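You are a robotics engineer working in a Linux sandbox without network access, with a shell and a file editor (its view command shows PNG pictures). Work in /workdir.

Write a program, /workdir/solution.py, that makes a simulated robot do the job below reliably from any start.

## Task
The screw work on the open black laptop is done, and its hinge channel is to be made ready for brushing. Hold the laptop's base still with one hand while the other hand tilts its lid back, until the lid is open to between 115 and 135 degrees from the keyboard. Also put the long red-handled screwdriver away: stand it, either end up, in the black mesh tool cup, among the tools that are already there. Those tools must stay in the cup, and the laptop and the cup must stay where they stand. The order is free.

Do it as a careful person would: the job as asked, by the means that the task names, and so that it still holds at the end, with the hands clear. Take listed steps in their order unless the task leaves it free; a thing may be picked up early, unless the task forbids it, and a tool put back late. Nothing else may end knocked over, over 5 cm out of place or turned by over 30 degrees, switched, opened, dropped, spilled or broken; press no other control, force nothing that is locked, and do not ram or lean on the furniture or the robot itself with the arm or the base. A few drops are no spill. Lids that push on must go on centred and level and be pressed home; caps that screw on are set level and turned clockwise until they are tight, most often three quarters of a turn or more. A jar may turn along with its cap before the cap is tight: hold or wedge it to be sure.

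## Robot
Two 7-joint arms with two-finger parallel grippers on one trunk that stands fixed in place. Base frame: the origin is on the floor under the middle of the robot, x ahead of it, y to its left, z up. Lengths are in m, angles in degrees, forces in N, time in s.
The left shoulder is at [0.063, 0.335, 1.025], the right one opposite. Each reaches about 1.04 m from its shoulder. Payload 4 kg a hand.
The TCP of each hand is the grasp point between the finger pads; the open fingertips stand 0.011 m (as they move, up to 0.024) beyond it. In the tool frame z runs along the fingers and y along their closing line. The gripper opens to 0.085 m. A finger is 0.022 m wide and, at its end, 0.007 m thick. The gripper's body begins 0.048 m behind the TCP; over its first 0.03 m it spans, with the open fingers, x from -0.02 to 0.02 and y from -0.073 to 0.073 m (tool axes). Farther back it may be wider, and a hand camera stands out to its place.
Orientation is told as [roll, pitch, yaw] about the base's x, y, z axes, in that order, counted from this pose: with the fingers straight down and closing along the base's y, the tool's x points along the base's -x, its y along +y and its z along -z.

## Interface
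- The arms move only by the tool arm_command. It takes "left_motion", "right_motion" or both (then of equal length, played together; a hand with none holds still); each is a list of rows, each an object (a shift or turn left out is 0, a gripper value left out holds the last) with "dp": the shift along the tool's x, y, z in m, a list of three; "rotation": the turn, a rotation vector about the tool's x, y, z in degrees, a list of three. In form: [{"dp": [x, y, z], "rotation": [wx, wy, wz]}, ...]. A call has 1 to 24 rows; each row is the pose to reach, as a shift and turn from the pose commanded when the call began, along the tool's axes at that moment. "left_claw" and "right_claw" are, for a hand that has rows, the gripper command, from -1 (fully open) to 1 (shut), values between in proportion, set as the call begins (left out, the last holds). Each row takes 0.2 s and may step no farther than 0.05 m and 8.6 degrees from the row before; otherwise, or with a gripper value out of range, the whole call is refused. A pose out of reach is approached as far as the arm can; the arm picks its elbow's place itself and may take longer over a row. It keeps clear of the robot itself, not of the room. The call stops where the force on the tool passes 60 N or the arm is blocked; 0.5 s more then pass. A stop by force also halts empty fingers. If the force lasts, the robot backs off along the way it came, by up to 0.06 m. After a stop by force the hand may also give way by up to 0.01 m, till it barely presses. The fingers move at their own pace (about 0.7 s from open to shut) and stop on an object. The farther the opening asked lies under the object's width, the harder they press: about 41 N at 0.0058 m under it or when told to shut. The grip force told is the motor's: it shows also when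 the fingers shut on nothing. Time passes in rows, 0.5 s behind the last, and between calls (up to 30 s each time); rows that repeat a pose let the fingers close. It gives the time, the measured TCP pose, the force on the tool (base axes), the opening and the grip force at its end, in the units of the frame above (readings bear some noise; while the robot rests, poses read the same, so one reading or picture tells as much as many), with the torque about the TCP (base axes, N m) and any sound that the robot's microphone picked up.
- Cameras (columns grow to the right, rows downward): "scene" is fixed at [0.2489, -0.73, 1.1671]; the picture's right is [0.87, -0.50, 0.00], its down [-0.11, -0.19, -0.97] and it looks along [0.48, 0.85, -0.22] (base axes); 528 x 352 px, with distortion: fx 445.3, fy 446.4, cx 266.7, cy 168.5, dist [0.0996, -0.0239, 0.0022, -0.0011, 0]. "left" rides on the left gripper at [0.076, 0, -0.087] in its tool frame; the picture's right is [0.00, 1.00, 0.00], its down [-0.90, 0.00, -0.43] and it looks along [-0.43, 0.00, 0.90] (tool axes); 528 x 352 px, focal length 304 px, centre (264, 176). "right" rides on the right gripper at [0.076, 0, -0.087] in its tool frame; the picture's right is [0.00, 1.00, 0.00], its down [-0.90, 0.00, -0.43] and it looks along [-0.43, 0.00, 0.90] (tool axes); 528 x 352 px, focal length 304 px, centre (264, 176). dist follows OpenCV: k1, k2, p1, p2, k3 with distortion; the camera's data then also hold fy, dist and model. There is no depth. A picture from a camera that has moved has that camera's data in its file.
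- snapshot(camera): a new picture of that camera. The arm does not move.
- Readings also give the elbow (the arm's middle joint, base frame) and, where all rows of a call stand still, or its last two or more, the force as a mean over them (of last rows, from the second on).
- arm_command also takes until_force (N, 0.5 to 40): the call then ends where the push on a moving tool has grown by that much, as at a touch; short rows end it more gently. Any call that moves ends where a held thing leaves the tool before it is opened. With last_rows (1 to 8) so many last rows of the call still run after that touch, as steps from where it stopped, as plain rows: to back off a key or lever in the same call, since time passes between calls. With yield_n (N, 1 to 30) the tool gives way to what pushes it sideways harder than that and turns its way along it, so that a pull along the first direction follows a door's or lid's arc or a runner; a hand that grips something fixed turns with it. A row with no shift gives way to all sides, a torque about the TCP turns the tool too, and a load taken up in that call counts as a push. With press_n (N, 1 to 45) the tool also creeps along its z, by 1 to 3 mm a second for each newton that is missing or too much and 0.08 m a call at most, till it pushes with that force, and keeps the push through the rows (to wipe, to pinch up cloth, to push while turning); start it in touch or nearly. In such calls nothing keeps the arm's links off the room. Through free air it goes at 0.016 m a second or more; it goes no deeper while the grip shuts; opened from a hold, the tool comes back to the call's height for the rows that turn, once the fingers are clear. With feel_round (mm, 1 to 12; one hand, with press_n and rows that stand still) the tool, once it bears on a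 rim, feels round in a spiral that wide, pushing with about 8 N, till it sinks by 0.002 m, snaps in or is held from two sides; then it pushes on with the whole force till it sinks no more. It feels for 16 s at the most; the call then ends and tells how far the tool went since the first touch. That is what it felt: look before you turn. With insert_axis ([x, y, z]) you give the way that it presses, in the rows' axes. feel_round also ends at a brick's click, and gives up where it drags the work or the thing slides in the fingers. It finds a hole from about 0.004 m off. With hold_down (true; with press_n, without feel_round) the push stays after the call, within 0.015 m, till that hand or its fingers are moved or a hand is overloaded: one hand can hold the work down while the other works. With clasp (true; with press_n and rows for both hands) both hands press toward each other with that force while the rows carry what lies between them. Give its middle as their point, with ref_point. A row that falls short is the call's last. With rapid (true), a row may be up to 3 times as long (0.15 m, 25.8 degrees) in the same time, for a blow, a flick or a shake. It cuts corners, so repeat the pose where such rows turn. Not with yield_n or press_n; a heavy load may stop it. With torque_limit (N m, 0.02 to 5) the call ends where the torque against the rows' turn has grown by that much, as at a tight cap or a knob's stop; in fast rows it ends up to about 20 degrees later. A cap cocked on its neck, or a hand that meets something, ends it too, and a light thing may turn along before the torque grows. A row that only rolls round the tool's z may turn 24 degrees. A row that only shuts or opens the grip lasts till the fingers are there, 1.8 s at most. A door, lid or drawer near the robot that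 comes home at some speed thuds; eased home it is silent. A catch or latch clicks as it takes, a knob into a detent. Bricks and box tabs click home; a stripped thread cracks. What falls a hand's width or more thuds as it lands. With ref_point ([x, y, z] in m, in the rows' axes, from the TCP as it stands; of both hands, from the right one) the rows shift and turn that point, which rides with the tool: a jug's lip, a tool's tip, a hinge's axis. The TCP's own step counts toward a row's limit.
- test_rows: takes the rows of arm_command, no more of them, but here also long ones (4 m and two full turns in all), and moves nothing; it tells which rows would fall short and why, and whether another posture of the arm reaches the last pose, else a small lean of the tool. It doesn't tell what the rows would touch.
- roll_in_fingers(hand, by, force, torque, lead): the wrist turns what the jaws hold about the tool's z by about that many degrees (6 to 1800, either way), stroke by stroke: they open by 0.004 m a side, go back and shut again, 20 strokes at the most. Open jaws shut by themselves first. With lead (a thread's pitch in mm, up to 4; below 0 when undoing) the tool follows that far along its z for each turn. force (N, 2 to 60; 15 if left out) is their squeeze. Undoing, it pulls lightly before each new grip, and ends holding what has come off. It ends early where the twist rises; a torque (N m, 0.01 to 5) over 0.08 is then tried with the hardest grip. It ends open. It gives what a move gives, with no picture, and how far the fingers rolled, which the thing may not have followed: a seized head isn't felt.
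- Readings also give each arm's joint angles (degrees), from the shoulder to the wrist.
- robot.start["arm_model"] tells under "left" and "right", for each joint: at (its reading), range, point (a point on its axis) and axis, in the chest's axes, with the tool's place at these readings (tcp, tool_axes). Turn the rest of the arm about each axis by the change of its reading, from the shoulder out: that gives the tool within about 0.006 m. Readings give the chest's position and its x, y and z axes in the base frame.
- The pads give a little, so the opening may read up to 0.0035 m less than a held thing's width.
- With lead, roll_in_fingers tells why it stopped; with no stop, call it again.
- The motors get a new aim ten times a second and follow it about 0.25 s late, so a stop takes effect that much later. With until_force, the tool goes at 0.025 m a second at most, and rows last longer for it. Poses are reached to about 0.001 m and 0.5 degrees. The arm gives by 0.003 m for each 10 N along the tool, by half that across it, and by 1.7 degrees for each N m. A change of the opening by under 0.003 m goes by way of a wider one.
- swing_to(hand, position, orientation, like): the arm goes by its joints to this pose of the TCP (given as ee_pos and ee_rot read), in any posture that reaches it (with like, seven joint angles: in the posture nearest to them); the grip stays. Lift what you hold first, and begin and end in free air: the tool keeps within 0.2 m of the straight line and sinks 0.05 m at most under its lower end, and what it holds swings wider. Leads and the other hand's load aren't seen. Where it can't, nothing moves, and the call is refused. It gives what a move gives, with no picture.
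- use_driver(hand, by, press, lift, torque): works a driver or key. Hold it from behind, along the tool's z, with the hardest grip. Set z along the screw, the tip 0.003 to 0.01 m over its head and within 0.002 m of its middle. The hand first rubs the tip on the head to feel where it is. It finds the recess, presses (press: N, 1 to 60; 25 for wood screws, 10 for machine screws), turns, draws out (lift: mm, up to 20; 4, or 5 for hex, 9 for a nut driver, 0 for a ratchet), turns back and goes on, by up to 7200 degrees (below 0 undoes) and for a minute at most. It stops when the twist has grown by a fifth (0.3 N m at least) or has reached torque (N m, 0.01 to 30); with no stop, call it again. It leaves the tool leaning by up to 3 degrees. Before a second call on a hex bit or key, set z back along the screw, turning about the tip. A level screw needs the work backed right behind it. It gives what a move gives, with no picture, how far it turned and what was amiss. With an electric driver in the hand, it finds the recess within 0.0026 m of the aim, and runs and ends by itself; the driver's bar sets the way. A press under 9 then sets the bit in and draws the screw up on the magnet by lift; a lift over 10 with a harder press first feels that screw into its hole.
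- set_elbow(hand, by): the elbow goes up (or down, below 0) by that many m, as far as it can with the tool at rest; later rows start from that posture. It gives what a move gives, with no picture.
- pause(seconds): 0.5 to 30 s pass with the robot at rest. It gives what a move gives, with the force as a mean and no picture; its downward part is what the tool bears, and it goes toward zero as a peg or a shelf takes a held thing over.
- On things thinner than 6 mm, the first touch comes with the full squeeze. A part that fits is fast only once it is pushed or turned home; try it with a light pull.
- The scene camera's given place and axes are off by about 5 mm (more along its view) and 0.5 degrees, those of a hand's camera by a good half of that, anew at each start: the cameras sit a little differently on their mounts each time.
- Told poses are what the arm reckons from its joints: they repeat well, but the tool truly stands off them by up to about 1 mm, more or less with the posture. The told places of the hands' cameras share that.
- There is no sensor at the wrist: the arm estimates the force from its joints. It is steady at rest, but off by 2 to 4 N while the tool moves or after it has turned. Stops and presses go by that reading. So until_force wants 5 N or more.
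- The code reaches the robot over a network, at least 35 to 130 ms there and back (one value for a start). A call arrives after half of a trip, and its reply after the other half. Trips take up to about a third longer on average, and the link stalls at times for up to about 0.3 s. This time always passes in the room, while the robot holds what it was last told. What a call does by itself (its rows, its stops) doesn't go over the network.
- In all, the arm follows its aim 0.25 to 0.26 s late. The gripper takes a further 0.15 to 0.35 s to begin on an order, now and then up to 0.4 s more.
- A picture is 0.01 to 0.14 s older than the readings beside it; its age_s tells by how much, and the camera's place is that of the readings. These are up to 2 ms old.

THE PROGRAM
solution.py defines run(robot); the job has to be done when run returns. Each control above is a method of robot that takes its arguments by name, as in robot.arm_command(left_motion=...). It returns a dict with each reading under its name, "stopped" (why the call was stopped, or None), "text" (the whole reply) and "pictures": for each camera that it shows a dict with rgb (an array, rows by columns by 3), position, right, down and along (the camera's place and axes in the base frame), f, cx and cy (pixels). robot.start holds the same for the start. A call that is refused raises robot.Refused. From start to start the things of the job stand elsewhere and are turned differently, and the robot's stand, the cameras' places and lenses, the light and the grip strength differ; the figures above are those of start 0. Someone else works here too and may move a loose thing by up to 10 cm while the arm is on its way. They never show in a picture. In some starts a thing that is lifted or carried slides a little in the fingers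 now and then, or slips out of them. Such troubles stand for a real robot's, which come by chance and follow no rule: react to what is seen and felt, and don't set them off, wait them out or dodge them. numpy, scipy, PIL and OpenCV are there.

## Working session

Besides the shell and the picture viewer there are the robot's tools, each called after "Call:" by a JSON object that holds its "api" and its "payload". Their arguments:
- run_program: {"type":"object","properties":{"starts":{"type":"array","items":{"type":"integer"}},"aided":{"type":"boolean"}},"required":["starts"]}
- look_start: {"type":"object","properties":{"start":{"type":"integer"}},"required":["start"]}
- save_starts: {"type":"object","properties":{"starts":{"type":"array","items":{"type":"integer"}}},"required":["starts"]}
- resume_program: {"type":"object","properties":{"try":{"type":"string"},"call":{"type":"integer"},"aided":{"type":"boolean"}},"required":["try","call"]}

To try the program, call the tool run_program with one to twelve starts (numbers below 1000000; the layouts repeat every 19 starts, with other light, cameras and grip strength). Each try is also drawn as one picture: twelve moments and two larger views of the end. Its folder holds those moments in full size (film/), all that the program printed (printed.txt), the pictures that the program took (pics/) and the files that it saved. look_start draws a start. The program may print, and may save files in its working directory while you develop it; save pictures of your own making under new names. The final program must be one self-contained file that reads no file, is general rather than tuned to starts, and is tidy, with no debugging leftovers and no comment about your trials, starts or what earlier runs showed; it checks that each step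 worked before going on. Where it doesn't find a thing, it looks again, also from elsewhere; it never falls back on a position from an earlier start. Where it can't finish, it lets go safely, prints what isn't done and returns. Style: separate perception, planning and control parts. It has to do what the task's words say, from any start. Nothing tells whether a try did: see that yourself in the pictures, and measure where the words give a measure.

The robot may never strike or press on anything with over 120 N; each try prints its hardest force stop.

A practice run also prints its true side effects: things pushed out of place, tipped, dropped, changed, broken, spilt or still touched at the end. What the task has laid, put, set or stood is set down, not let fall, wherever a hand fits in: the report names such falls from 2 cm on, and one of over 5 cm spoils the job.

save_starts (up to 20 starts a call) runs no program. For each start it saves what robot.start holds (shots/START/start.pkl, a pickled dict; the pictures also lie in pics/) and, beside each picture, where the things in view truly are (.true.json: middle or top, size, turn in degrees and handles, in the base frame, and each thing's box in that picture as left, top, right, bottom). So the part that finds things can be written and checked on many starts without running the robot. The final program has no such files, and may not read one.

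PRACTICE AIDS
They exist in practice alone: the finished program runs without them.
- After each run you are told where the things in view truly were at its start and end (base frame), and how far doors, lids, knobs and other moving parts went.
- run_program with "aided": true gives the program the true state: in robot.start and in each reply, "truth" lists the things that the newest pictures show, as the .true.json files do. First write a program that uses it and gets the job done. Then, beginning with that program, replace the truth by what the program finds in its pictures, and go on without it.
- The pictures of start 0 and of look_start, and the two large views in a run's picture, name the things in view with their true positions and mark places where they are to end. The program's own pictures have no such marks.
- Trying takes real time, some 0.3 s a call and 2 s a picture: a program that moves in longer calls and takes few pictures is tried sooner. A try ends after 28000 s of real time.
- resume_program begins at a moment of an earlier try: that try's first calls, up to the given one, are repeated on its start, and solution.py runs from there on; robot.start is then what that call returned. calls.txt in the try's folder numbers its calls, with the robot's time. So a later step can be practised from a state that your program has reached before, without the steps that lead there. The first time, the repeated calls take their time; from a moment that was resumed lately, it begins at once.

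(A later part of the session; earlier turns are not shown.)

Call:
{"api": "run_program", "payload": {"starts": [1000,1001,1002,1003,1004,1005]}}

```text
start 1000: the program ran to its end; ended at 171 s after 99 calls; force stops 0; side effects: none; picture: runs/017_start1000/film.png
truly, at the start (base frame, m): open laptop middle [0.58, 0.126, 0.779], turned -91.0 degrees; laptop lid middle [0.683, 0.123, 0.898], turned to 85.0 degrees (shut 0.0, open 135.0); red screwdriver middle [0.543, -0.13, 0.78], turned -90.0 degrees; mesh tool cup middle [0.59, -0.27, 0.82], turned -90.0 degrees; black screwdriver middle [0.581, -0.248, 0.854], turned -87.0 degrees; long nose pliers middle [0.56, -0.271, 0.85], turned -88.0 degrees; orange screwdriver middle [0.586, -0.261, 0.838], turned -89.0 degrees; teal precision screwdriver middle [0.584, -0.286, 0.84], turned -98.0 degrees; teal precision screwdriver middle [0.583, -0.271, 0.833], turned -88.0 degrees; right click key middle [0.491, 0.127, 0.787], slid to -0.0 (shut 0.0, open 0.001); grey precision screwdriver middle [0.6, -0.263, 0.83], turned -143.0 degrees; touchpad middle [0.518, 0.146, 0.787], slid to -0.0 (shut 0.0, open 0.001)
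truly, at the end (base frame, m): open laptop middle [0.581, 0.127, 0.779], turned -91.0 degrees; laptop lid middle [0.755, 0.121, 0.875], turned to 125.4 degrees (shut 0.0, open 135.0); red screwdriver middle [0.596, -0.295, 0.877], turned -179.0 degrees; mesh tool cup middle [0.589, -0.27, 0.82], turned -91.0 degrees; black screwdriver middle [0.581, -0.248, 0.855], turned -88.0 degrees; orange screwdriver middle [0.586, -0.26, 0.838], turned -89.0 degrees; long nose pliers middle [0.559, -0.27, 0.85], turned -90.0 degrees; teal precision screwdriver middle [0.581, -0.283, 0.839], turned -102.0 degrees; teal precision screwdriver middle [0.583, -0.271, 0.833], turned -89.0 degrees; grey precision screwdriver middle [0.6, -0.263, 0.83], turned -143.0 degrees; fn key middle [0.562, 0.229, 0.787], slid to -0.0 (shut 0.0, open 0.001); left ctrl key middle [0.562, 0.248, 0.787], slid to -0.0 (shut 0.0, open 0.001); home key middle [0.562, 0.214, 0.787], slid to -0.0 (shut 0.0, open 0.001); left alt key middle [0.561, 0.197, 0.787], slid to -0.0 (shut 0.0, open 0.001); left shift key middle [0.58, 0.243, 0.787], slid to -0.0 (shut 0.0, open 0.001); letter z key middle [0.579, 0.219, 0.787], slid to -0.0 (shut 0.0, open 0.001)
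truly, parts that move: laptop lid turns from 0 (shut) to 135 (open) degrees: 85 at the start, 85 to 125.4 on the way, 125.4 at the end; right click key slides from 0 (shut) to 1 (open) mm: -0 at the start, -0 to -0 on the way, -0 at the end; touchpad slides from 0 (shut) to 1 (open) mm: -0 at the start, -0 to -0 on the way, -0 at the end; right arrow key slides from 0 (shut) to 1 (open) mm: -0 at the start, -0 to -0 on the way, -0 at the end; page down key slides from 0 (shut) to 1 (open) mm: -0 at the start, -0 to -0 on the way, -0 at the end; down arrow key slides from 0 (shut) to 1 (open) mm: -0 at the start, -0 to -0 on the way, -0 at the end; right shift key slides from 0 (shut) to 1 (open) mm: -0 at the start, -0 to -0 on the way, -0 at the end; backslash key slides from 0 (shut) to 1 (open) mm: -0 at the start, -0 to -0 on the way, -0 at the end
The base moved by 0 mm.
The lid stands at 124 degrees.
The screwdriver leans by 6 degrees.
Done.

start 1001: the program ran to its end; ended at 171 s after 99 calls; force stops 0; side effects: none; picture: runs/017_start1001/film.png
truly, at the start (base frame, m): open laptop middle [0.63, 0.126, 0.779], turned -91.0 degrees; laptop lid middle [0.733, 0.123, 0.898], turned to 85.0 degrees (shut 0.0, open 135.0); red screwdriver middle [0.593, -0.13, 0.78], turned -90.0 degrees; mesh tool cup middle [0.64, -0.27, 0.82], turned -90.0 degrees; black screwdriver middle [0.631, -0.248, 0.854], turned -87.0 degrees; right click key middle [0.541, 0.127, 0.787], slid to -0.0 (shut 0.0, open 0.001)
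truly, at the end (base frame, m): open laptop middle [0.631, 0.127, 0.779], turned -91.0 degrees; laptop lid middle [0.804, 0.121, 0.875], turned to 125.2 degrees (shut 0.0, open 135.0); red screwdriver middle [0.648, -0.297, 0.877], turned -178.0 degrees; mesh tool cup middle [0.64, -0.27, 0.82], turned -90.0 degrees; black screwdriver middle [0.631, -0.248, 0.854], turned -87.0 degrees; orange screwdriver middle [0.636, -0.261, 0.838], turned -89.0 degrees; long nose pliers middle [0.61, -0.271, 0.85], turned -88.0 degrees; teal precision screwdriver middle [0.633, -0.285, 0.84], turned -98.0 degrees; teal precision screwdriver middle [0.633, -0.271, 0.833], turned -88.0 degrees; grey precision screwdriver middle [0.651, -0.263, 0.83], turned -143.0 degrees; fn key middle [0.612, 0.229, 0.787], slid to -0.0 (shut 0.0, open 0.001); left ctrl key middle [0.612, 0.248, 0.787], slid to -0.0 (shut 0.0, open 0.001); home key middle [0.612, 0.214, 0.787], slid to -0.0 (shut 0.0, open 0.001); left alt key middle [0.611, 0.197, 0.787], slid to -0.0 (shut 0.0, open 0.001); left shift key middle [0.63, 0.243, 0.787], slid to -0.0 (shut 0.0, open 0.001); letter z key middle [0.629, 0.219, 0.787], slid to -0.0 (shut 0.0, open 0.001)
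truly, parts that move: laptop lid turns from 0 (shut) to 135 (open) degrees: 85 at the start, 85 to 125.2 on the way, 125.2 at the end; right click key slides from 0 (shut) to 1 (open) mm: -0 at the start, -0 to -0 on the way, -0 at the end; right arrow key slides from 0 (shut) to 1 (open) mm: -0 at the start, -0 to -0 on the way, -0 at the end; page down key slides from 0 (shut) to 1 (open) mm: -0 at the start, -0 to -0 on the way, -0 at the end; down arrow key slides from 0 (shut) to 1 (open) mm: -0 at the start, -0 to -0 on the way, -0 at the end; right shift key slides from 0 (shut) to 1 (open) mm: -0 at the start, -0 to -0 on the way, -0 at the end; touchpad slides from 0 (shut) to 1 (open) mm: -0 at the start, -0 to -0 on the way, -0 at the end; home key slides from 0 (shut) to 1 (open) mm: -0 at the start, -0 to -0 on the way, -0 at the end
The base moved by 1 mm.
The lid stands at 124 degrees.
The screwdriver leans by 1 degrees.
Done.

start 1002: the program ran to its end; ended at 168 s after 99 calls; force stops 0; side effects: none; picture: runs/017_start1002/film.png
truly, at the start (base frame, m): open laptop middle [0.58, 0.176, 0.779], turned -91.0 degrees; laptop lid middle [0.683, 0.173, 0.898], turned to 85.0 degrees (shut 0.0, open 135.0); red screwdriver middle [0.543, -0.08, 0.78], turned -90.0 degrees; mesh tool cup middle [0.59, -0.22, 0.82], turned -90.0 degrees; black screwdriver middle [0.581, -0.198, 0.854], turned -87.0 degrees; long nose pliers middle [0.56, -0.221, 0.85], turned -88.0 degrees; orange screwdriver middle [0.586, -0.211, 0.838], turned -89.0 degrees; teal precision screwdriver middle [0.584, -0.236, 0.84], turned -98.0 degrees; teal precision screwdriver middle [0.583, -0.221, 0.833], turned -88.0 degrees; grey precision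 screwdriver middle [0.6, -0.213, 0.83], turned -143.0 degrees; right click key middle [0.491, 0.177, 0.787], slid to -0.0 (shut 0.0, open 0.001); touchpad middle [0.518, 0.196, 0.787], slid to -0.0 (shut 0.0, open 0.001); wad of old tape middle [0.519, -0.261, 0.775]
truly, at the end (base frame, m): open laptop middle [0.581, 0.177, 0.779], turned -91.0 degrees; laptop lid middle [0.755, 0.171, 0.875], turned to 125.5 degrees (shut 0.0, open 135.0); red screwdriver middle [0.598, -0.247, 0.877], turned -176.0 degrees; mesh tool cup middle [0.59, -0.22, 0.82], turned -90.0 degrees; black screwdriver middle [0.581, -0.198, 0.855], turned -88.0 degrees; orange screwdriver middle [0.586, -0.211, 0.838], turned -89.0 degrees; long nose pliers middle [0.56, -0.221, 0.85], turned -89.0 degrees; teal precision screwdriver middle [0.582, -0.235, 0.84], turned -99.0 degrees; teal precision screwdriver middle [0.583, -0.221, 0.833], turned -88.0 degrees; grey precision screwdriver middle [0.6, -0.213, 0.83], turned -143.0 degrees; left alt key middle [0.561, 0.247, 0.787], slid to -0.0 (shut 0.0, open 0.001); home key middle [0.562, 0.264, 0.787], slid to -0.0 (shut 0.0, open 0.001); letter c key middle [0.579, 0.232, 0.787], slid to -0.0 (shut 0.0, open 0.001); space key middle [0.56, 0.198, 0.787], slid to -0.0 (shut 0.0, open 0.001); letter x key middle [0.579, 0.25, 0.787], slid to -0.0 (shut 0.0, open 0.001); letter v key middle [0.578, 0.213, 0.787], slid to -0.0 (shut 0.0, open 0.001)
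truly, parts that move: laptop lid turns from 0 (shut) to 135 (open) degrees: 85 at the start, 85 to 125.5 on the way, 125.5 at the end; right click key slides from 0 (shut) to 1 (open) mm: -0 at the start, -0 to -0 on the way, -0 at the end; touchpad slides from 0 (shut) to 1 (open) mm: -0 at the start, -0 to -0 on the way, -0 at the end; right arrow key slides from 0 (shut) to 1 (open) mm: -0 at the start, -0 to -0 on the way, -0 at the end; page down key slides from 0 (shut) to 1 (open) mm: -0 at the start, -0 to -0 on the way, -0 at the end; space key slides from 0 (shut) to 1 (open) mm: -0 at the start, -0 to -0 on the way, -0 at the end; left alt key slides from 0 (shut) to 1 (open) mm: -0 at the start, -0 to -0 on the way, -0 at the end; home key slides from 0 (shut) to 1 (open) mm: -0 at the start, -0 to -0 on the way, -0 at the end
The base moved by 1 mm.
The lid stands at 125 degrees.
The screwdriver leans by 0 degrees.
Done.

start 1003: the program ran to its end; ended at 166 s after 99 calls; force stops 0; side effects: none; picture: runs/017_start1003/film.png
truly, at the start (base frame, m): open laptop middle [0.58, 0.127, 0.779], turned -91.0 degrees; laptop lid middle [0.683, 0.123, 0.898], turned to 85.0 degrees (shut 0.0, open 135.0); red screwdriver middle [0.543, -0.13, 0.78], turned -90.0 degrees; mesh tool cup middle [0.59, -0.27, 0.82], turned -90.0 degrees; black screwdriver middle [0.581, -0.248, 0.854], turned -87.0 degrees; long nose pliers middle [0.56, -0.271, 0.85], turned -88.0 degrees; orange screwdriver middle [0.586, -0.261, 0.838], turned -89.0 degrees; teal precision screwdriver middle [0.584, -0.286, 0.84], turned -98.0 degrees; teal precision screwdriver middle [0.583, -0.271, 0.833], turned -88.0 degrees; right click key middle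 [0.49, 0.127, 0.787], slid to -0.0 (shut 0.0, open 0.001); grey precision screwdriver middle [0.601, -0.263, 0.83], turned -143.0 degrees; touchpad middle [0.518, 0.146, 0.787], slid to -0.0 (shut 0.0, open 0.001); space key middle [0.56, 0.148, 0.787], slid to -0.0 (shut 0.0, open 0.001); right alt key middle [0.559, 0.099, 0.787], slid to -0.0 (shut 0.0, open 0.001); menu key middle [0.559, 0.083, 0.787], slid to -0.0 (shut 0.0, open 0.001); left arrow key middle [0.548, 0.046, 0.787], slid to -0.0 (shut 0.0, open 0.001)
truly, at the end (base frame, m): open laptop middle [0.581, 0.127, 0.779], turned -91.0 degrees; laptop lid middle [0.755, 0.121, 0.875], turned to 125.9 degrees (shut 0.0, open 135.0); red screwdriver middle [0.598, -0.295, 0.877], turned 167.0 degrees; mesh tool cup middle [0.59, -0.27, 0.82], turned -90.0 degrees; black screwdriver middle [0.581, -0.248, 0.854], turned -87.0 degrees; orange screwdriver middle [0.586, -0.261, 0.838], turned -89.0 degrees; long nose pliers middle [0.56, -0.271, 0.85], turned -88.0 degrees; teal precision screwdriver middle [0.583, -0.284, 0.839], turned -98.0 degrees; teal precision screwdriver middle [0.584, -0.271, 0.833], turned -88.0 degrees; grey precision screwdriver middle [0.601, -0.262, 0.831], turned -143.0 degrees; fn key middle [0.562, 0.229, 0.787], slid to -0.0 (shut 0.0, open 0.001); left ctrl key middle [0.562, 0.248, 0.787], slid to -0.0 (shut 0.0, open 0.001); home key middle [0.562, 0.214, 0.787], slid to -0.0 (shut 0.0, open 0.001); left shift key middle [0.58, 0.243, 0.787], slid to -0.0 (shut 0.0, open 0.001); left alt key middle [0.561, 0.198, 0.787], slid to -0.0 (shut 0.0, open 0.001); letter z key middle [0.579, 0.219, 0.787], slid to -0.0 (shut 0.0, open 0.001)
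truly, parts that move: laptop lid turns from 0 (shut) to 135 (open) degrees: 85 at the start, 85 to 125.9 on the way, 125.9 at the end; right click key slides from 0 (shut) to 1 (open) mm: -0 at the start, -0 to -0 on the way, -0 at the end; touchpad slides from 0 (shut) to 1 (open) mm: -0 at the start, -0 to -0 on the way, -0 at the end; space key slides from 0 (shut) to 1 (open) mm: -0 at the start, -0 to -0 on the way, -0 at the end; right alt key slides from 0 (shut) to 1 (open) mm: -0 at the start, -0 to -0 on the way, -0 at the end; menu key slides from 0 (shut) to 1 (open) mm: -0 at the start, -0 to -0 on the way, -0 at the end; left arrow key slides from 0 (shut) to 1 (open) mm: -0 at the start, -0 to -0 on the way, -0 at the end; right arrow key slides from 0 (shut) to 1 (open) mm: -0 at the start, -0 to -0 on the way, -0 at the end
The base moved by 0 mm.
The lid stands at 126 degrees.
The screwdriver leans by 1 degrees.
Done.

start 1004: the program ran to its end; ended at 175 s after 99 calls; force stops 0; side effects: none; picture: runs/017_start1004/film.png
truly, at the start (base frame, m): open laptop middle [0.63, 0.126, 0.779], turned -91.0 degrees; laptop lid middle [0.733, 0.123, 0.898], turned to 85.0 degrees (shut 0.0, open 135.0); red screwdriver middle [0.593, -0.13, 0.78], turned -90.0 degrees; mesh tool cup middle [0.64, -0.27, 0.82], turned -90.0 degrees; black screwdriver middle [0.631, -0.248, 0.854], turned -87.0 degrees; long nose pliers middle [0.61, -0.271, 0.85], turned -88.0 degrees; orange screwdriver middle [0.636, -0.261, 0.838], turned -89.0 degrees; teal precision screwdriver middle [0.634, -0.286, 0.84], turned -98.0 degrees; teal precision screwdriver middle [0.633, -0.271, 0.833], turned -88.0 degrees; grey precision screwdriver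 middle [0.65, -0.263, 0.83], turned -143.0 degrees; right click key middle [0.541, 0.127, 0.787], slid to -0.0 (shut 0.0, open 0.001); touchpad middle [0.568, 0.146, 0.787], slid to -0.0 (shut 0.0, open 0.001); home key middle [0.612, 0.214, 0.787], slid to -0.0 (shut 0.0, open 0.001); fn key middle [0.612, 0.229, 0.787], slid to -0.0 (shut 0.0, open 0.001); left alt key middle [0.611, 0.197, 0.787], slid to -0.0 (shut 0.0, open 0.001); left ctrl key middle [0.612, 0.248, 0.787], slid to -0.0 (shut 0.0, open 0.001)
truly, at the end (base frame, m): open laptop middle [0.631, 0.127, 0.779], turned -91.0 degrees; laptop lid middle [0.805, 0.121, 0.875], turned to 125.3 degrees (shut 0.0, open 135.0); red screwdriver middle [0.647, -0.297, 0.877], turned 174.0 degrees; mesh tool cup middle [0.64, -0.27, 0.82], turned -90.0 degrees; black screwdriver middle [0.632, -0.248, 0.855], turned -88.0 degrees; orange screwdriver middle [0.636, -0.26, 0.838], turned -89.0 degrees; long nose pliers middle [0.61, -0.27, 0.85], turned -89.0 degrees; teal precision screwdriver middle [0.633, -0.283, 0.839], turned -100.0 degrees; teal precision screwdriver middle [0.634, -0.271, 0.833], turned -88.0 degrees; grey precision screwdriver middle [0.651, -0.263, 0.83], turned -143.0 degrees; fn key middle [0.612, 0.229, 0.787], slid to -0.0 (shut 0.0, open 0.001); left ctrl key middle [0.612, 0.248, 0.787], slid to -0.0 (shut 0.0, open 0.001); home key middle [0.612, 0.214, 0.787], slid to -0.0 (shut 0.0, open 0.001); left alt key middle [0.611, 0.197, 0.787], slid to -0.0 (shut 0.0, open 0.001); left shift key middle [0.63, 0.243, 0.787], slid to -0.0 (shut 0.0, open 0.001); letter z key middle [0.629, 0.219, 0.787], slid to -0.0 (shut 0.0, open 0.001)
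truly, parts that move: laptop lid turns from 0 (shut) to 135 (open) degrees: 85 at the start, 85 to 125.3 on the way, 125.3 at the end; right click key slides from 0 (shut) to 1 (open) mm: -0 at the start, -0 to -0 on the way, -0 at the end; touchpad slides from 0 (shut) to 1 (open) mm: -0 at the start, -0 to -0 on the way, -0 at the end; home key slides from 0 (shut) to 1 (open) mm: -0 at the start, -0 to -0 on the way, -0 at the end; fn key slides from 0 (shut) to 1 (open) mm: -0 at the start, -0 to -0 on the way, -0 at the end; left alt key slides from 0 (shut) to 1 (open) mm: -0 at the start, -0 to -0 on the way, -0 at the end; left ctrl key slides from 0 (shut) to 1 (open) mm: -0 at the start, -0 to -0 on the way, -0 at the end; letter z key slides from 0 (shut) to 1 (open) mm: -0 at the start, -0 to -0 on the way, -0 at the end
The base moved by 0 mm.
The lid stands at 124 degrees.
The screwdriver leans by 0 degrees.
Done.

start 1005: the program ran to its end; ended at 167 s after 99 calls; force stops 0; side effects: none; picture: runs/017_start1005/film.png
truly, at the start (base frame, m): open laptop middle [0.58, 0.127, 0.779], turned -91.0 degrees; laptop lid middle [0.683, 0.123, 0.898], turned to 85.0 degrees (shut 0.0, open 135.0); red screwdriver middle [0.543, -0.13, 0.78], turned -90.0 degrees; mesh tool cup middle [0.59, -0.27, 0.82], turned -90.0 degrees; black screwdriver middle [0.581, -0.248, 0.854], turned -87.0 degrees; orange screwdriver middle [0.586, -0.261, 0.838], turned -89.0 degrees; long nose pliers middle [0.56, -0.271, 0.85], turned -88.0 degrees; teal precision screwdriver middle [0.583, -0.271, 0.833], turned -88.0 degrees; teal precision screwdriver middle [0.584, -0.286, 0.84], turned -98.0 degrees; grey precision screwdriver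 middle [0.601, -0.263, 0.83], turned -143.0 degrees; right arrow key middle [0.547, 0.006, 0.787], slid to -0.0 (shut 0.0, open 0.001); page down key middle [0.559, 0.005, 0.787], slid to -0.0 (shut 0.0, open 0.001); down arrow key middle [0.548, 0.026, 0.787], slid to -0.0 (shut 0.0, open 0.001); up arrow key middle [0.56, 0.025, 0.787], slid to -0.0 (shut 0.0, open 0.001); right shift key middle [0.575, 0.019, 0.787], slid to -0.0 (shut 0.0, open 0.001); left arrow key middle [0.548, 0.046, 0.787], slid to -0.0 (shut 0.0, open 0.001)
truly, at the end (base frame, m): open laptop middle [0.581, 0.127, 0.779], turned -91.0 degrees; laptop lid middle [0.754, 0.121, 0.875], turned to 125.2 degrees (shut 0.0, open 135.0); red screwdriver middle [0.598, -0.298, 0.877], turned -175.0 degrees; mesh tool cup middle [0.59, -0.27, 0.82], turned -90.0 degrees; black screwdriver middle [0.581, -0.248, 0.854], turned -87.0 degrees; orange screwdriver middle [0.586, -0.261, 0.838], turned -89.0 degrees; long nose pliers middle [0.56, -0.271, 0.85], turned -88.0 degrees; teal precision screwdriver middle [0.583, -0.285, 0.84], turned -98.0 degrees; teal precision screwdriver middle [0.584, -0.271, 0.833], turned -88.0 degrees; grey precision screwdriver middle [0.601, -0.263, 0.83], turned -143.0 degrees; fn key middle [0.562, 0.229, 0.787], slid to -0.0 (shut 0.0, open 0.001); left ctrl key middle [0.562, 0.248, 0.787], slid to -0.0 (shut 0.0, open 0.001); home key middle [0.562, 0.214, 0.787], slid to -0.0 (shut 0.0, open 0.001); left shift key middle [0.58, 0.243, 0.787], slid to -0.0 (shut 0.0, open 0.001); left alt key middle [0.561, 0.198, 0.787], slid to -0.0 (shut 0.0, open 0.001); letter z key middle [0.579, 0.219, 0.787], slid to -0.0 (shut 0.0, open 0.001)
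truly, parts that move: laptop lid turns from 0 (shut) to 135 (open) degrees: 85 at the start, 85 to 125.2 on the way, 125.2 at the end; right arrow key slides from 0 (shut) to 1 (open) mm: -0 at the start, -0 to -0 on the way, -0 at the end; page down key slides from 0 (shut) to 1 (open) mm: -0 at the start, -0 to -0 on the way, -0 at the end; down arrow key slides from 0 (shut) to 1 (open) mm: -0 at the start, -0 to -0 on the way, -0 at the end; up arrow key slides from 0 (shut) to 1 (open) mm: -0 at the start, -0 to -0 on the way, -0 at the end; right shift key slides from 0 (shut) to 1 (open) mm: -0 at the start, -0 to -0 on the way, -0 at the end; left arrow key slides from 0 (shut) to 1 (open) mm: -0 at the start, -0 to -0 on the way, -0 at the end; right click key slides from 0 (shut) to 1 (open) mm: -0 at the start, -0 to -0 on the way, -0 at the end
The base moved by 0 mm.
The lid stands at 124 degrees.
The screwdriver leans by 0 degrees.
Done.
```

View /workdir/runs/017_start1000/film.png

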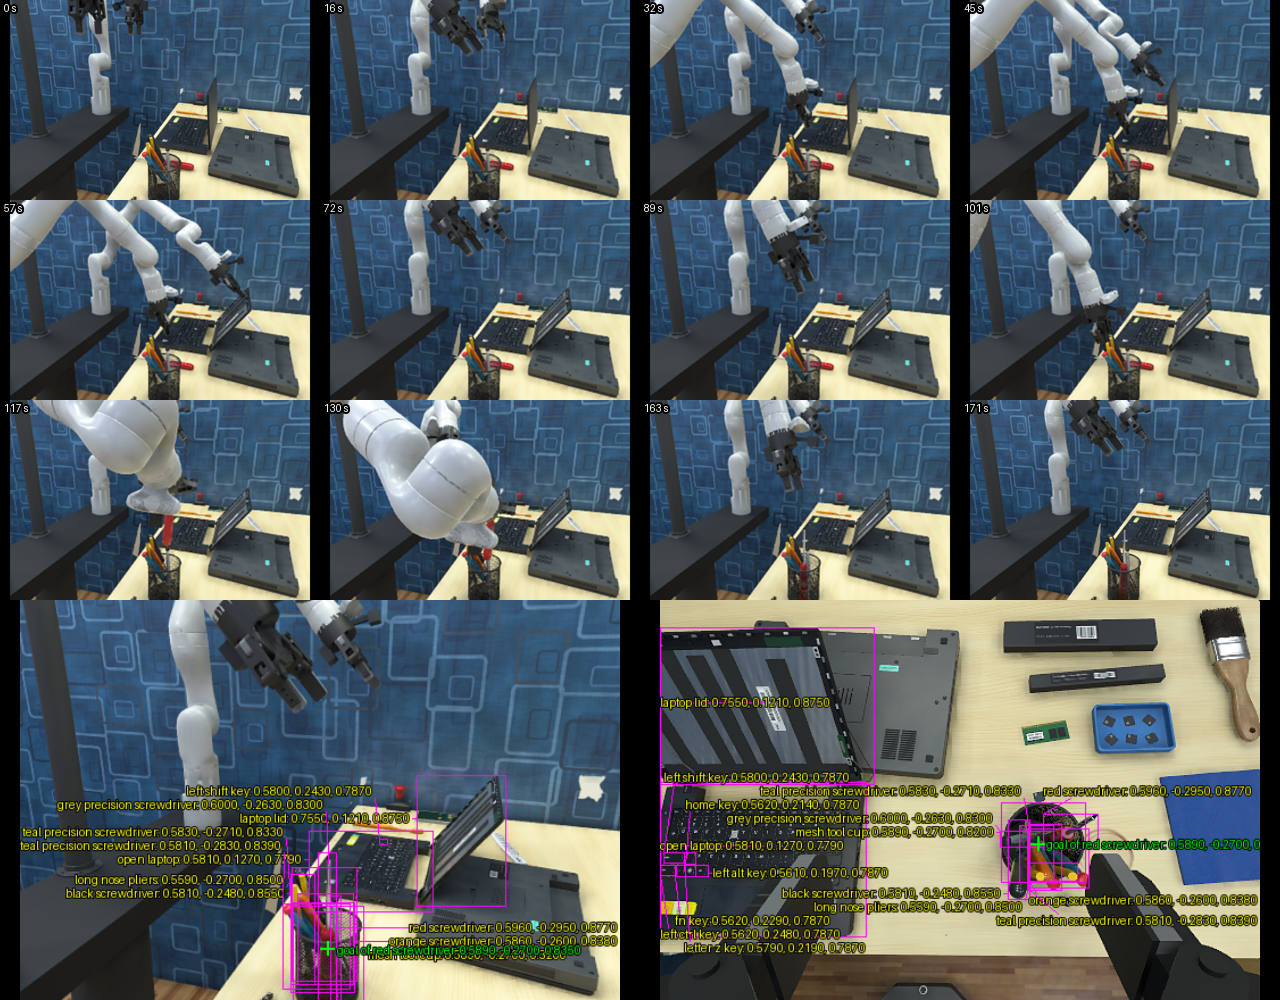

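Call:
{"api": "run_program", "payload": {"starts": [1006,1007,1008,1009,1010,1011,1012]}}

```text
start 1006: the program ran to its end; ended at 171 s after 99 calls; force stops 0; side effects: none; picture: runs/018_start1006/film.png
truly, at the start (base frame, m): open laptop middle [0.63, 0.126, 0.779], turned -91.0 degrees; laptop lid middle [0.733, 0.123, 0.898], turned to 85.0 degrees (shut 0.0, open 135.0); red screwdriver middle [0.593, -0.13, 0.78], turned -90.0 degrees; mesh tool cup middle [0.64, -0.27, 0.82], turned -90.0 degrees; black screwdriver middle [0.631, -0.248, 0.854], turned -87.0 degrees; long nose pliers middle [0.61, -0.271, 0.85], turned -88.0 degrees; orange screwdriver middle [0.636, -0.261, 0.838], turned -89.0 degrees; teal precision screwdriver middle [0.634, -0.286, 0.84], turned -98.0 degrees; teal precision screwdriver middle [0.633, -0.271, 0.833], turned -88.0 degrees; grey precision screwdriver middle [0.65, -0.263, 0.83], turned -143.0 degrees; right click key middle [0.541, 0.127, 0.787], slid to -0.0 (shut 0.0, open 0.001); touchpad middle [0.568, 0.146, 0.787], slid to -0.0 (shut 0.0, open 0.001); left alt key middle [0.611, 0.197, 0.787], slid to -0.0 (shut 0.0, open 0.001); home key middle [0.612, 0.214, 0.787], slid to -0.0 (shut 0.0, open 0.001); space key middle [0.61, 0.148, 0.787], slid to -0.0 (shut 0.0, open 0.001); fn key middle [0.612, 0.229, 0.787], slid to -0.0 (shut 0.0, open 0.001)
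truly, at the end (base frame, m): open laptop middle [0.631, 0.127, 0.779], turned -91.0 degrees; laptop lid middle [0.804, 0.121, 0.875], turned to 125.2 degrees (shut 0.0, open 135.0); red screwdriver middle [0.647, -0.297, 0.877], turned 180.0 degrees; mesh tool cup middle [0.64, -0.27, 0.82], turned -90.0 degrees; black screwdriver middle [0.631, -0.248, 0.854], turned -87.0 degrees; orange screwdriver middle [0.636, -0.261, 0.838], turned -89.0 degrees; long nose pliers middle [0.61, -0.271, 0.85], turned -88.0 degrees; teal precision screwdriver middle [0.633, -0.284, 0.84], turned -98.0 degrees; teal precision screwdriver middle [0.634, -0.271, 0.833], turned -88.0 degrees; grey precision screwdriver middle [0.65, -0.263, 0.83], turned -143.0 degrees; fn key middle [0.612, 0.229, 0.787], slid to -0.0 (shut 0.0, open 0.001); left ctrl key middle [0.612, 0.248, 0.787], slid to -0.0 (shut 0.0, open 0.001); home key middle [0.612, 0.214, 0.787], slid to -0.0 (shut 0.0, open 0.001); left alt key middle [0.611, 0.197, 0.787], slid to -0.0 (shut 0.0, open 0.001); left shift key middle [0.63, 0.243, 0.787], slid to -0.0 (shut 0.0, open 0.001); letter z key middle [0.629, 0.219, 0.787], slid to -0.0 (shut 0.0, open 0.001)
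truly, parts that move: laptop lid turns from 0 (shut) to 135 (open) degrees: 85 at the start, 85 to 125.2 on the way, 125.2 at the end; right click key slides from 0 (shut) to 1 (open) mm: -0 at the start, -0 to -0 on the way, -0 at the end; touchpad slides from 0 (shut) to 1 (open) mm: -0 at the start, -0 to -0 on the way, -0 at the end; left alt key slides from 0 (shut) to 1 (open) mm: -0 at the start, -0 to -0 on the way, -0 at the end; home key slides from 0 (shut) to 1 (open) mm: -0 at the start, -0 to -0 on the way, -0 at the end; space key slides from 0 (shut) to 1 (open) mm: -0 at the start, -0 to -0 on the way, -0 at the end; fn key slides from 0 (shut) to 1 (open) mm: -0 at the start, -0 to -0 on the way, -0 at the end; left ctrl key slides from 0 (shut) to 1 (open) mm: -0 at the start, -0 to -0 on the way, -0 at the end
The base moved by 0 mm.
The lid stands at 124 degrees.
The screwdriver leans by 0 degrees.
Done.

start 1007: the program ran to its end; ended at 171 s after 99 calls; force stops 0; side effects: none; picture: runs/018_start1007/film.png
truly, at the start (base frame, m): open laptop middle [0.68, 0.126, 0.779], turned -91.0 degrees; laptop lid middle [0.783, 0.123, 0.898], turned to 85.0 degrees (shut 0.0, open 135.0); red screwdriver middle [0.643, -0.13, 0.78], turned -90.0 degrees; mesh tool cup middle [0.69, -0.27, 0.82], turned -90.0 degrees; black screwdriver middle [0.681, -0.248, 0.854], turned -87.0 degrees
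truly, at the end (base frame, m): open laptop middle [0.681, 0.127, 0.779], turned -91.0 degrees; laptop lid middle [0.853, 0.121, 0.876], turned to 124.5 degrees (shut 0.0, open 135.0); red screwdriver middle [0.698, -0.296, 0.877], turned 178.0 degrees; mesh tool cup middle [0.69, -0.27, 0.82], turned -90.0 degrees; black screwdriver middle [0.681, -0.248, 0.854], turned -87.0 degrees; orange screwdriver middle [0.686, -0.261, 0.838], turned -89.0 degrees; long nose pliers middle [0.66, -0.271, 0.85], turned -88.0 degrees; teal precision screwdriver middle [0.683, -0.285, 0.84], turned -98.0 degrees; teal precision screwdriver middle [0.684, -0.271, 0.833], turned -88.0 degrees; grey precision screwdriver middle [0.701, -0.263, 0.83], turned -143.0 degrees; touchpad middle [0.618, 0.146, 0.787], slid to -0.0 (shut 0.0, open 0.001); right click key middle [0.591, 0.127, 0.787], slid to -0.0 (shut 0.0, open 0.001); fn key middle [0.662, 0.229, 0.787], slid to -0.0 (shut 0.0, open 0.001); home key middle [0.662, 0.214, 0.787], slid to -0.0 (shut 0.0, open 0.001); left ctrl key middle [0.662, 0.248, 0.787], slid to -0.0 (shut 0.0, open 0.001); left alt key middle [0.661, 0.197, 0.787], slid to -0.0 (shut 0.0, open 0.001)
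truly, parts that move: laptop lid turns from 0 (shut) to 135 (open) degrees: 85 at the start, 85 to 124.5 on the way, 124.5 at the end; right arrow key slides from 0 (shut) to 1 (open) mm: -0 at the start, -0 to -0 on the way, -0 at the end; page down key slides from 0 (shut) to 1 (open) mm: -0 at the start, -0 to -0 on the way, -0 at the end; down arrow key slides from 0 (shut) to 1 (open) mm: -0 at the start, -0 to -0 on the way, -0 at the end; up arrow key slides from 0 (shut) to 1 (open) mm: -0 at the start, -0 to -0 on the way, -0 at the end; right shift key slides from 0 (shut) to 1 (open) mm: -0 at the start, -0 to -0 on the way, -0 at the end; right click key slides from 0 (shut) to 1 (open) mm: -0 at the start, -0 to -0 on the way, -0 at the end; touchpad slides from 0 (shut) to 1 (open) mm: -0 at the start, -0 to -0 on the way, -0 at the end
The base moved by 0 mm.
The lid stands at 124 degrees.
The screwdriver leans by 7 degrees.
Done.

start 1008: the program ran to its end; ended at 172 s after 99 calls; force stops 0; side effects: none; picture: runs/018_start1008/film.png
truly, at the start (base frame, m): open laptop middle [0.68, 0.177, 0.779], turned -91.0 degrees; laptop lid middle [0.783, 0.173, 0.898], turned to 85.0 degrees (shut 0.0, open 135.0); red screwdriver middle [0.643, -0.08, 0.78], turned -90.0 degrees; mesh tool cup middle [0.69, -0.22, 0.82], turned -90.0 degrees; black screwdriver middle [0.681, -0.198, 0.854], turned -87.0 degrees
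truly, at the end (base frame, m): open laptop middle [0.681, 0.177, 0.779], turned -91.0 degrees; laptop lid middle [0.854, 0.171, 0.875], turned to 125.2 degrees (shut 0.0, open 135.0); red screwdriver middle [0.697, -0.246, 0.877], turned 180.0 degrees; mesh tool cup middle [0.69, -0.22, 0.82], turned -90.0 degrees; black screwdriver middle [0.681, -0.198, 0.854], turned -87.0 degrees; long nose pliers middle [0.66, -0.221, 0.85], turned -88.0 degrees; orange screwdriver middle [0.686, -0.211, 0.838], turned -89.0 degrees; teal precision screwdriver middle [0.683, -0.234, 0.84], turned -98.0 degrees; teal precision screwdriver middle [0.684, -0.221, 0.833], turned -88.0 degrees; grey precision screwdriver middle [0.701, -0.213, 0.83], turned -142.0 degrees; right click key middle [0.591, 0.177, 0.787], slid to -0.0 (shut 0.0, open 0.001); touchpad middle [0.618, 0.196, 0.787], slid to -0.0 (shut 0.0, open 0.001); left alt key middle [0.661, 0.247, 0.787], slid to -0.0 (shut 0.0, open 0.001); space key middle [0.66, 0.198, 0.787], slid to -0.0 (shut 0.0, open 0.001); home key middle [0.662, 0.264, 0.787], slid to -0.0 (shut 0.0, open 0.001); fn key middle [0.662, 0.279, 0.787], slid to -0.0 (shut 0.0, open 0.001)
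truly, parts that move: laptop lid turns from 0 (shut) to 135 (open) degrees: 85 at the start, 85 to 125.2 on the way, 125.2 at the end; right click key slides from 0 (shut) to 1 (open) mm: -0 at the start, -0 to -0 on the way, -0 at the end; touchpad slides from 0 (shut) to 1 (open) mm: -0 at the start, -0 to -0 on the way, -0 at the end; space key slides from 0 (shut) to 1 (open) mm: -0 at the start, -0 to -0 on the way, -0 at the end; left alt key slides from 0 (shut) to 1 (open) mm: -0 at the start, -0 to -0 on the way, -0 at the end; home key slides from 0 (shut) to 1 (open) mm: -0 at the start, -0 to -0 on the way, -0 at the end; fn key slides from 0 (shut) to 1 (open) mm: -0 at the start, -0 to -0 on the way, -0 at the end; left ctrl key slides from 0 (shut) to 1 (open) mm: -0 at the start, -0 to -0 on the way, -0 at the end
The base moved by 0 mm.
The lid stands at 124 degrees.
The screwdriver leans by 1 degrees.
Done.

start 1009: the program ran to its end; ended at 176 s after 99 calls; force stops 0; side effects: none; picture: runs/018_start1009/film.png
truly, at the start (base frame, m): open laptop middle [0.63, 0.176, 0.779], turned -91.0 degrees; laptop lid middle [0.733, 0.173, 0.898], turned to 85.0 degrees (shut 0.0, open 135.0); red screwdriver middle [0.593, -0.08, 0.78], turned -90.0 degrees; mesh tool cup middle [0.64, -0.22, 0.82], turned -90.0 degrees; black screwdriver middle [0.631, -0.198, 0.854], turned -87.0 degrees; long nose pliers middle [0.61, -0.221, 0.85], turned -88.0 degrees; orange screwdriver middle [0.636, -0.211, 0.838], turned -89.0 degrees; teal precision screwdriver middle [0.634, -0.236, 0.84], turned -98.0 degrees; teal precision screwdriver middle [0.633, -0.221, 0.833], turned -88.0 degrees; grey precision screwdriver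 middle [0.65, -0.213, 0.83], turned -143.0 degrees; right click key middle [0.541, 0.177, 0.787], slid to -0.0 (shut 0.0, open 0.001); right arrow key middle [0.597, 0.055, 0.787], slid to -0.0 (shut 0.0, open 0.001)
truly, at the end (base frame, m): open laptop middle [0.631, 0.177, 0.779], turned -91.0 degrees; laptop lid middle [0.805, 0.171, 0.875], turned to 125.7 degrees (shut 0.0, open 135.0); red screwdriver middle [0.648, -0.246, 0.877], turned -171.0 degrees; mesh tool cup middle [0.64, -0.22, 0.82], turned -90.0 degrees; black screwdriver middle [0.631, -0.198, 0.854], turned -87.0 degrees; orange screwdriver middle [0.636, -0.211, 0.838], turned -89.0 degrees; long nose pliers middle [0.61, -0.221, 0.85], turned -88.0 degrees; teal precision screwdriver middle [0.633, -0.234, 0.84], turned -97.0 degrees; teal precision screwdriver middle [0.633, -0.221, 0.833], turned -88.0 degrees; grey precision screwdriver middle [0.651, -0.213, 0.83], turned -143.0 degrees; touchpad middle [0.568, 0.196, 0.787], slid to -0.0 (shut 0.0, open 0.001); right click key middle [0.541, 0.177, 0.787], slid to -0.0 (shut 0.0, open 0.001); left alt key middle [0.611, 0.247, 0.787], slid to -0.0 (shut 0.0, open 0.001); home key middle [0.612, 0.264, 0.787], slid to -0.0 (shut 0.0, open 0.001); space key middle [0.61, 0.198, 0.787], slid to -0.0 (shut 0.0, open 0.001); letter c key middle [0.629, 0.232, 0.787], slid to -0.0 (shut 0.0, open 0.001)
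truly, parts that move: laptop lid turns from 0 (shut) to 135 (open) degrees: 85 at the start, 85 to 125.7 on the way, 125.7 at the end; right click key slides from 0 (shut) to 1 (open) mm: -0 at the start, -0 to -0 on the way, -0 at the end; right arrow key slides from 0 (shut) to 1 (open) mm: -0 at the start, -0 to -0 on the way, -0 at the end; page down key slides from 0 (shut) to 1 (open) mm: -0 at the start, -0 to -0 on the way, -0 at the end; touchpad slides from 0 (shut) to 1 (open) mm: -0 at the start, -0 to -0 on the way, -0 at the end; space key slides from 0 (shut) to 1 (open) mm: -0 at the start, -0 to -0 on the way, -0 at the end; left alt key slides from 0 (shut) to 1 (open) mm: -0 at the start, -0 to -0 on the way, -0 at the end; home key slides from 0 (shut) to 1 (open) mm: -0 at the start, -0 to -0 on the way, -0 at the end
The base moved by 0 mm.
The lid stands at 124 degrees.
The screwdriver leans by 2 degrees.
Done.

start 1010: the program ran to its end; ended at 170 s after 99 calls; force stops 0; side effects: none; picture: runs/018_start1010/film.png
truly, at the start (base frame, m): open laptop middle [0.63, 0.226, 0.779], turned -91.0 degrees; laptop lid middle [0.733, 0.223, 0.898], turned to 85.0 degrees (shut 0.0, open 135.0); red screwdriver middle [0.593, -0.03, 0.78], turned -90.0 degrees; mesh tool cup middle [0.64, -0.17, 0.82], turned -90.0 degrees; right click key middle [0.541, 0.227, 0.787], slid to -0.0 (shut 0.0, open 0.001); touchpad middle [0.568, 0.246, 0.787], slid to -0.0 (shut 0.0, open 0.001); black screwdriver middle [0.631, -0.148, 0.854], turned -87.0 degrees; right alt key middle [0.609, 0.199, 0.787], slid to -0.0 (shut 0.0, open 0.001); left arrow key middle [0.598, 0.146, 0.787], slid to -0.0 (shut 0.0, open 0.001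); menu key middle [0.609, 0.183, 0.787], slid to -0.0 (shut 0.0, open 0.001); space key middle [0.61, 0.248, 0.787], slid to -0.0 (shut 0.0, open 0.001); right ctrl key middle [0.608, 0.165, 0.787], slid to -0.0 (shut 0.0, open 0.001); down arrow key middle [0.598, 0.126, 0.787], slid to -0.0 (shut 0.0, open 0.001); page up key middle [0.61, 0.146, 0.787], slid to -0.0 (shut 0.0, open 0.001); left alt key middle [0.611, 0.297, 0.787], slid to -0.0 (shut 0.0, open 0.001); right arrow key middle [0.597, 0.105, 0.787], slid to -0.0 (shut 0.0, open 0.001)
truly, at the end (base frame, m): open laptop middle [0.631, 0.227, 0.779], turned -91.0 degrees; laptop lid middle [0.802, 0.221, 0.877], turned to 123.9 degrees (shut 0.0, open 135.0); red screwdriver middle [0.648, -0.198, 0.877], turned -180.0 degrees; mesh tool cup middle [0.64, -0.17, 0.82], turned -90.0 degrees; black screwdriver middle [0.631, -0.148, 0.854], turned -87.0 degrees; teal precision screwdriver middle [0.634, -0.186, 0.84], turned -98.0 degrees; orange screwdriver middle [0.636, -0.161, 0.838], turned -89.0 degrees; long nose pliers middle [0.61, -0.171, 0.85], turned -88.0 degrees; teal precision screwdriver middle [0.633, -0.171, 0.833], turned -88.0 degrees; grey precision screwdriver middle [0.651, -0.163, 0.83], turned -142.0 degrees; right click key middle [0.541, 0.227, 0.787], slid to -0.0 (shut 0.0, open 0.001); touchpad middle [0.568, 0.246, 0.787], slid to -0.0 (shut 0.0, open 0.001); space key middle [0.61, 0.248, 0.787], slid to -0.0 (shut 0.0, open 0.001); right alt key middle [0.609, 0.199, 0.787], slid to -0.0 (shut 0.0, open 0.001); menu key middle [0.609, 0.183, 0.787], slid to -0.0 (shut 0.0, open 0.001); letter n key middle [0.627, 0.226, 0.787], slid to -0.0 (shut 0.0, open 0.001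)
truly, parts that move: laptop lid turns from 0 (shut) to 135 (open) degrees: 85 at the start, 85 to 123.9 on the way, 123.9 at the end; right click key slides from 0 (shut) to 1 (open) mm: -0 at the start, -0 to -0 on the way, -0 at the end; touchpad slides from 0 (shut) to 1 (open) mm: -0 at the start, -0 to -0 on the way, -0 at the end; right alt key slides from 0 (shut) to 1 (open) mm: -0 at the start, -0 to -0 on the way, -0 at the end; left arrow key slides from 0 (shut) to 1 (open) mm: -0 at the start, -0 to -0 on the way, -0 at the end; menu key slides from 0 (shut) to 1 (open) mm: -0 at the start, -0 to -0 on the way, -0 at the end; space key slides from 0 (shut) to 1 (open) mm: -0 at the start, -0 to -0 on the way, -0 at the end; right ctrl key slides from 0 (shut) to 1 (open) mm: -0 at the start, -0 to -0 on the way, -0 at the end
The base moved by 0 mm.
The lid stands at 123 degrees.
The screwdriver leans by 1 degrees.
Done.

start 1011: the program ran to its end; ended at 174 s after 99 calls; force stops 0; side effects: none; picture: runs/018_start1011/film.png
truly, at the start (base frame, m): open laptop middle [0.68, 0.226, 0.779], turned -91.0 degrees; laptop lid middle [0.783, 0.223, 0.898], turned to 85.0 degrees (shut 0.0, open 135.0); red screwdriver middle [0.643, -0.03, 0.78], turned -90.0 degrees; mesh tool cup middle [0.69, -0.17, 0.82], turned -90.0 degrees; black screwdriver middle [0.681, -0.148, 0.854], turned -87.0 degrees; right click key middle [0.591, 0.227, 0.787], slid to -0.0 (shut 0.0, open 0.001); long nose pliers middle [0.66, -0.171, 0.85], turned -88.0 degrees; orange screwdriver middle [0.686, -0.161, 0.838], turned -89.0 degrees; teal precision screwdriver middle [0.684, -0.186, 0.84], turned -98.0 degrees; teal precision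 screwdriver middle [0.683, -0.171, 0.833], turned -88.0 degrees; touchpad middle [0.618, 0.246, 0.787], slid to -0.0 (shut 0.0, open 0.001); left arrow key middle [0.648, 0.146, 0.787], slid to -0.0 (shut 0.0, open 0.001); right alt key middle [0.659, 0.199, 0.787], slid to -0.0 (shut 0.0, open 0.001); menu key middle [0.659, 0.183, 0.787], slid to -0.0 (shut 0.0, open 0.001); grey precision screwdriver middle [0.7, -0.163, 0.83], turned -143.0 degrees
truly, at the end (base frame, m): open laptop middle [0.681, 0.227, 0.779], turned -91.0 degrees; laptop lid middle [0.854, 0.221, 0.875], turned to 125.1 degrees (shut 0.0, open 135.0); red screwdriver middle [0.697, -0.198, 0.877], turned -178.0 degrees; mesh tool cup middle [0.69, -0.17, 0.82], turned -90.0 degrees; black screwdriver middle [0.682, -0.148, 0.855], turned -88.0 degrees; long nose pliers middle [0.66, -0.171, 0.85], turned -89.0 degrees; teal precision screwdriver middle [0.683, -0.184, 0.84], turned -99.0 degrees; orange screwdriver middle [0.686, -0.161, 0.838], turned -89.0 degrees; teal precision screwdriver middle [0.684, -0.171, 0.833], turned -88.0 degrees; grey precision screwdriver middle [0.7, -0.163, 0.83], turned -143.0 degrees; right click key middle [0.591, 0.227, 0.787], slid to -0.0 (shut 0.0, open 0.001); touchpad middle [0.618, 0.246, 0.787], slid to -0.0 (shut 0.0, open 0.001); wad of old tape middle [0.619, -0.211, 0.775]; space key middle [0.66, 0.248, 0.787], slid to -0.0 (shut 0.0, open 0.001); right alt key middle [0.659, 0.199, 0.787], slid to -0.0 (shut 0.0, open 0.001); menu key middle [0.659, 0.183, 0.787], slid to -0.0 (shut 0.0, open 0.001)
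truly, parts that move: laptop lid turns from 0 (shut) to 135 (open) degrees: 85 at the start, 85 to 125.1 on the way, 125.1 at the end; right click key slides from 0 (shut) to 1 (open) mm: -0 at the start, -0 to -0 on the way, -0 at the end; touchpad slides from 0 (shut) to 1 (open) mm: -0 at the start, -0 to -0 on the way, -0 at the end; left arrow key slides from 0 (shut) to 1 (open) mm: -0 at the start, -0 to -0 on the way, -0 at the end; right alt key slides from 0 (shut) to 1 (open) mm: -0 at the start, -0 to -0 on the way, -0 at the end; menu key slides from 0 (shut) to 1 (open) mm: -0 at the start, -0 to -0 on the way, -0 at the end; space key slides from 0 (shut) to 1 (open) mm: -0 at the start, -0 to -0 on the way, -0 at the end; home key slides from 0 (shut) to 1 (open) mm: -0 at the start, -0 to -0 on the way, -0 at the end
The base moved by 0 mm.
The lid stands at 124 degrees.
The screwdriver leans by 0 degrees.
Done.

start 1012: the program ran to its end; ended at 176 s after 99 calls; force stops 0; side effects: none; picture: runs/018_start1012/film.png
truly, at the start (base frame, m): open laptop middle [0.58, 0.176, 0.779], turned -91.0 degrees; laptop lid middle [0.683, 0.173, 0.898], turned to 85.0 degrees (shut 0.0, open 135.0); red screwdriver middle [0.543, -0.08, 0.78], turned -90.0 degrees; mesh tool cup middle [0.59, -0.22, 0.82], turned -90.0 degrees; black screwdriver middle [0.581, -0.198, 0.854], turned -87.0 degrees; long nose pliers middle [0.56, -0.221, 0.85], turned -88.0 degrees; orange screwdriver middle [0.586, -0.211, 0.838], turned -89.0 degrees; teal precision screwdriver middle [0.584, -0.236, 0.84], turned -98.0 degrees; teal precision screwdriver middle [0.583, -0.221, 0.833], turned -88.0 degrees; grey precision screwdriver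 middle [0.6, -0.213, 0.83], turned -143.0 degrees; right arrow key middle [0.547, 0.055, 0.787], slid to -0.0 (shut 0.0, open 0.001); page down key middle [0.559, 0.055, 0.787], slid to -0.0 (shut 0.0, open 0.001); down arrow key middle [0.548, 0.076, 0.787], slid to -0.0 (shut 0.0, open 0.001); up arrow key middle [0.56, 0.075, 0.787], slid to -0.0 (shut 0.0, open 0.001); left arrow key middle [0.548, 0.096, 0.787], slid to -0.0 (shut 0.0, open 0.001); wad of old tape middle [0.519, -0.261, 0.775]
truly, at the end (base frame, m): open laptop middle [0.581, 0.177, 0.779], turned -91.0 degrees; laptop lid middle [0.754, 0.171, 0.876], turned to 124.7 degrees (shut 0.0, open 135.0); red screwdriver middle [0.597, -0.246, 0.877], turned -175.0 degrees; mesh tool cup middle [0.59, -0.22, 0.82], turned -90.0 degrees; black screwdriver middle [0.581, -0.198, 0.854], turned -87.0 degrees; orange screwdriver middle [0.586, -0.211, 0.838], turned -89.0 degrees; long nose pliers middle [0.56, -0.221, 0.85], turned -88.0 degrees; teal precision screwdriver middle [0.583, -0.234, 0.84], turned -97.0 degrees; teal precision screwdriver middle [0.584, -0.221, 0.833], turned -88.0 degrees; grey precision screwdriver middle [0.601, -0.213, 0.83], turned -144.0 degrees; left alt key middle [0.561, 0.247, 0.787], slid to -0.0 (shut 0.0, open 0.001); home key middle [0.562, 0.264, 0.787], slid to -0.0 (shut 0.0, open 0.001); letter c key middle [0.579, 0.232, 0.787], slid to -0.0 (shut 0.0, open 0.001); space key middle [0.56, 0.198, 0.787], slid to -0.0 (shut 0.0, open 0.001); letter x key middle [0.579, 0.25, 0.787], slid to -0.0 (shut 0.0, open 0.001); letter v key middle [0.578, 0.213, 0.787], slid to -0.0 (shut 0.0, open 0.001)
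truly, parts that move: laptop lid turns from 0 (shut) to 135 (open) degrees: 85 at the start, 85 to 124.7 on the way, 124.7 at the end; right arrow key slides from 0 (shut) to 1 (open) mm: -0 at the start, -0 to -0 on the way, -0 at the end; page down key slides from 0 (shut) to 1 (open) mm: -0 at the start, -0 to -0 on the way, -0 at the end; down arrow key slides from 0 (shut) to 1 (open) mm: -0 at the start, -0 to -0 on the way, -0 at the end; up arrow key slides from 0 (shut) to 1 (open) mm: -0 at the start, -0 to -0 on the way, -0 at the end; left arrow key slides from 0 (shut) to 1 (open) mm: -0 at the start, -0 to -0 on the way, -0 at the end; right shift key slides from 0 (shut) to 1 (open) mm: -0 at the start, -0 to -0 on the way, -0 at the end; backslash key slides from 0 (shut) to 1 (open) mm: -0 at the start, -0 to -0 on the way, -0 at the end
The base moved by 1 mm.
The lid stands at 124 degrees.
The screwdriver leans by 2 degrees.
Done.
```

```bash
cd /workdir; cat src/*.py | grep -v '"DBG' | cmp - solution.py && echo same; grep -n 'open(\|truth\|pickle\|DBG\|import ' solution.py; python3 - <<'EOF'
import cv2,glob,numpy as np
ims=[]
for r in sorted(glob.glob('/workdir/runs/01[78]_start*')):
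    f=sorted(glob.glob(r+'/pics/*_right.png'))[-1]
    im=cv2.imread(f)[60:290,130:400]; im=cv2.resize(im,None,fx=1.15,fy=1.15,interpolation=cv2.INTER_CUBIC)
    cv2.putText(im,r[-4:],(5,20),0,0.7,(255,0,0),2); ims.append(im)
ims+= [np.zeros_like(ims[0])]*(15-len(ims))
cv2.imwrite('/workdir/dev/b.png',np.vstack([np.hstack(ims[i:i+5]) for i in (0,5,10)]))
EOF
```

```text
same
8:from dataclasses import dataclass
9:from itertools import combinations, product
11:import cv2
12:import numpy as np
13:from scipy.ndimage import map_coordinates
14:from scipy.optimize import least_squares
15:from scipy.spatial.transform import Rotation
975:    def is_open(self):
```

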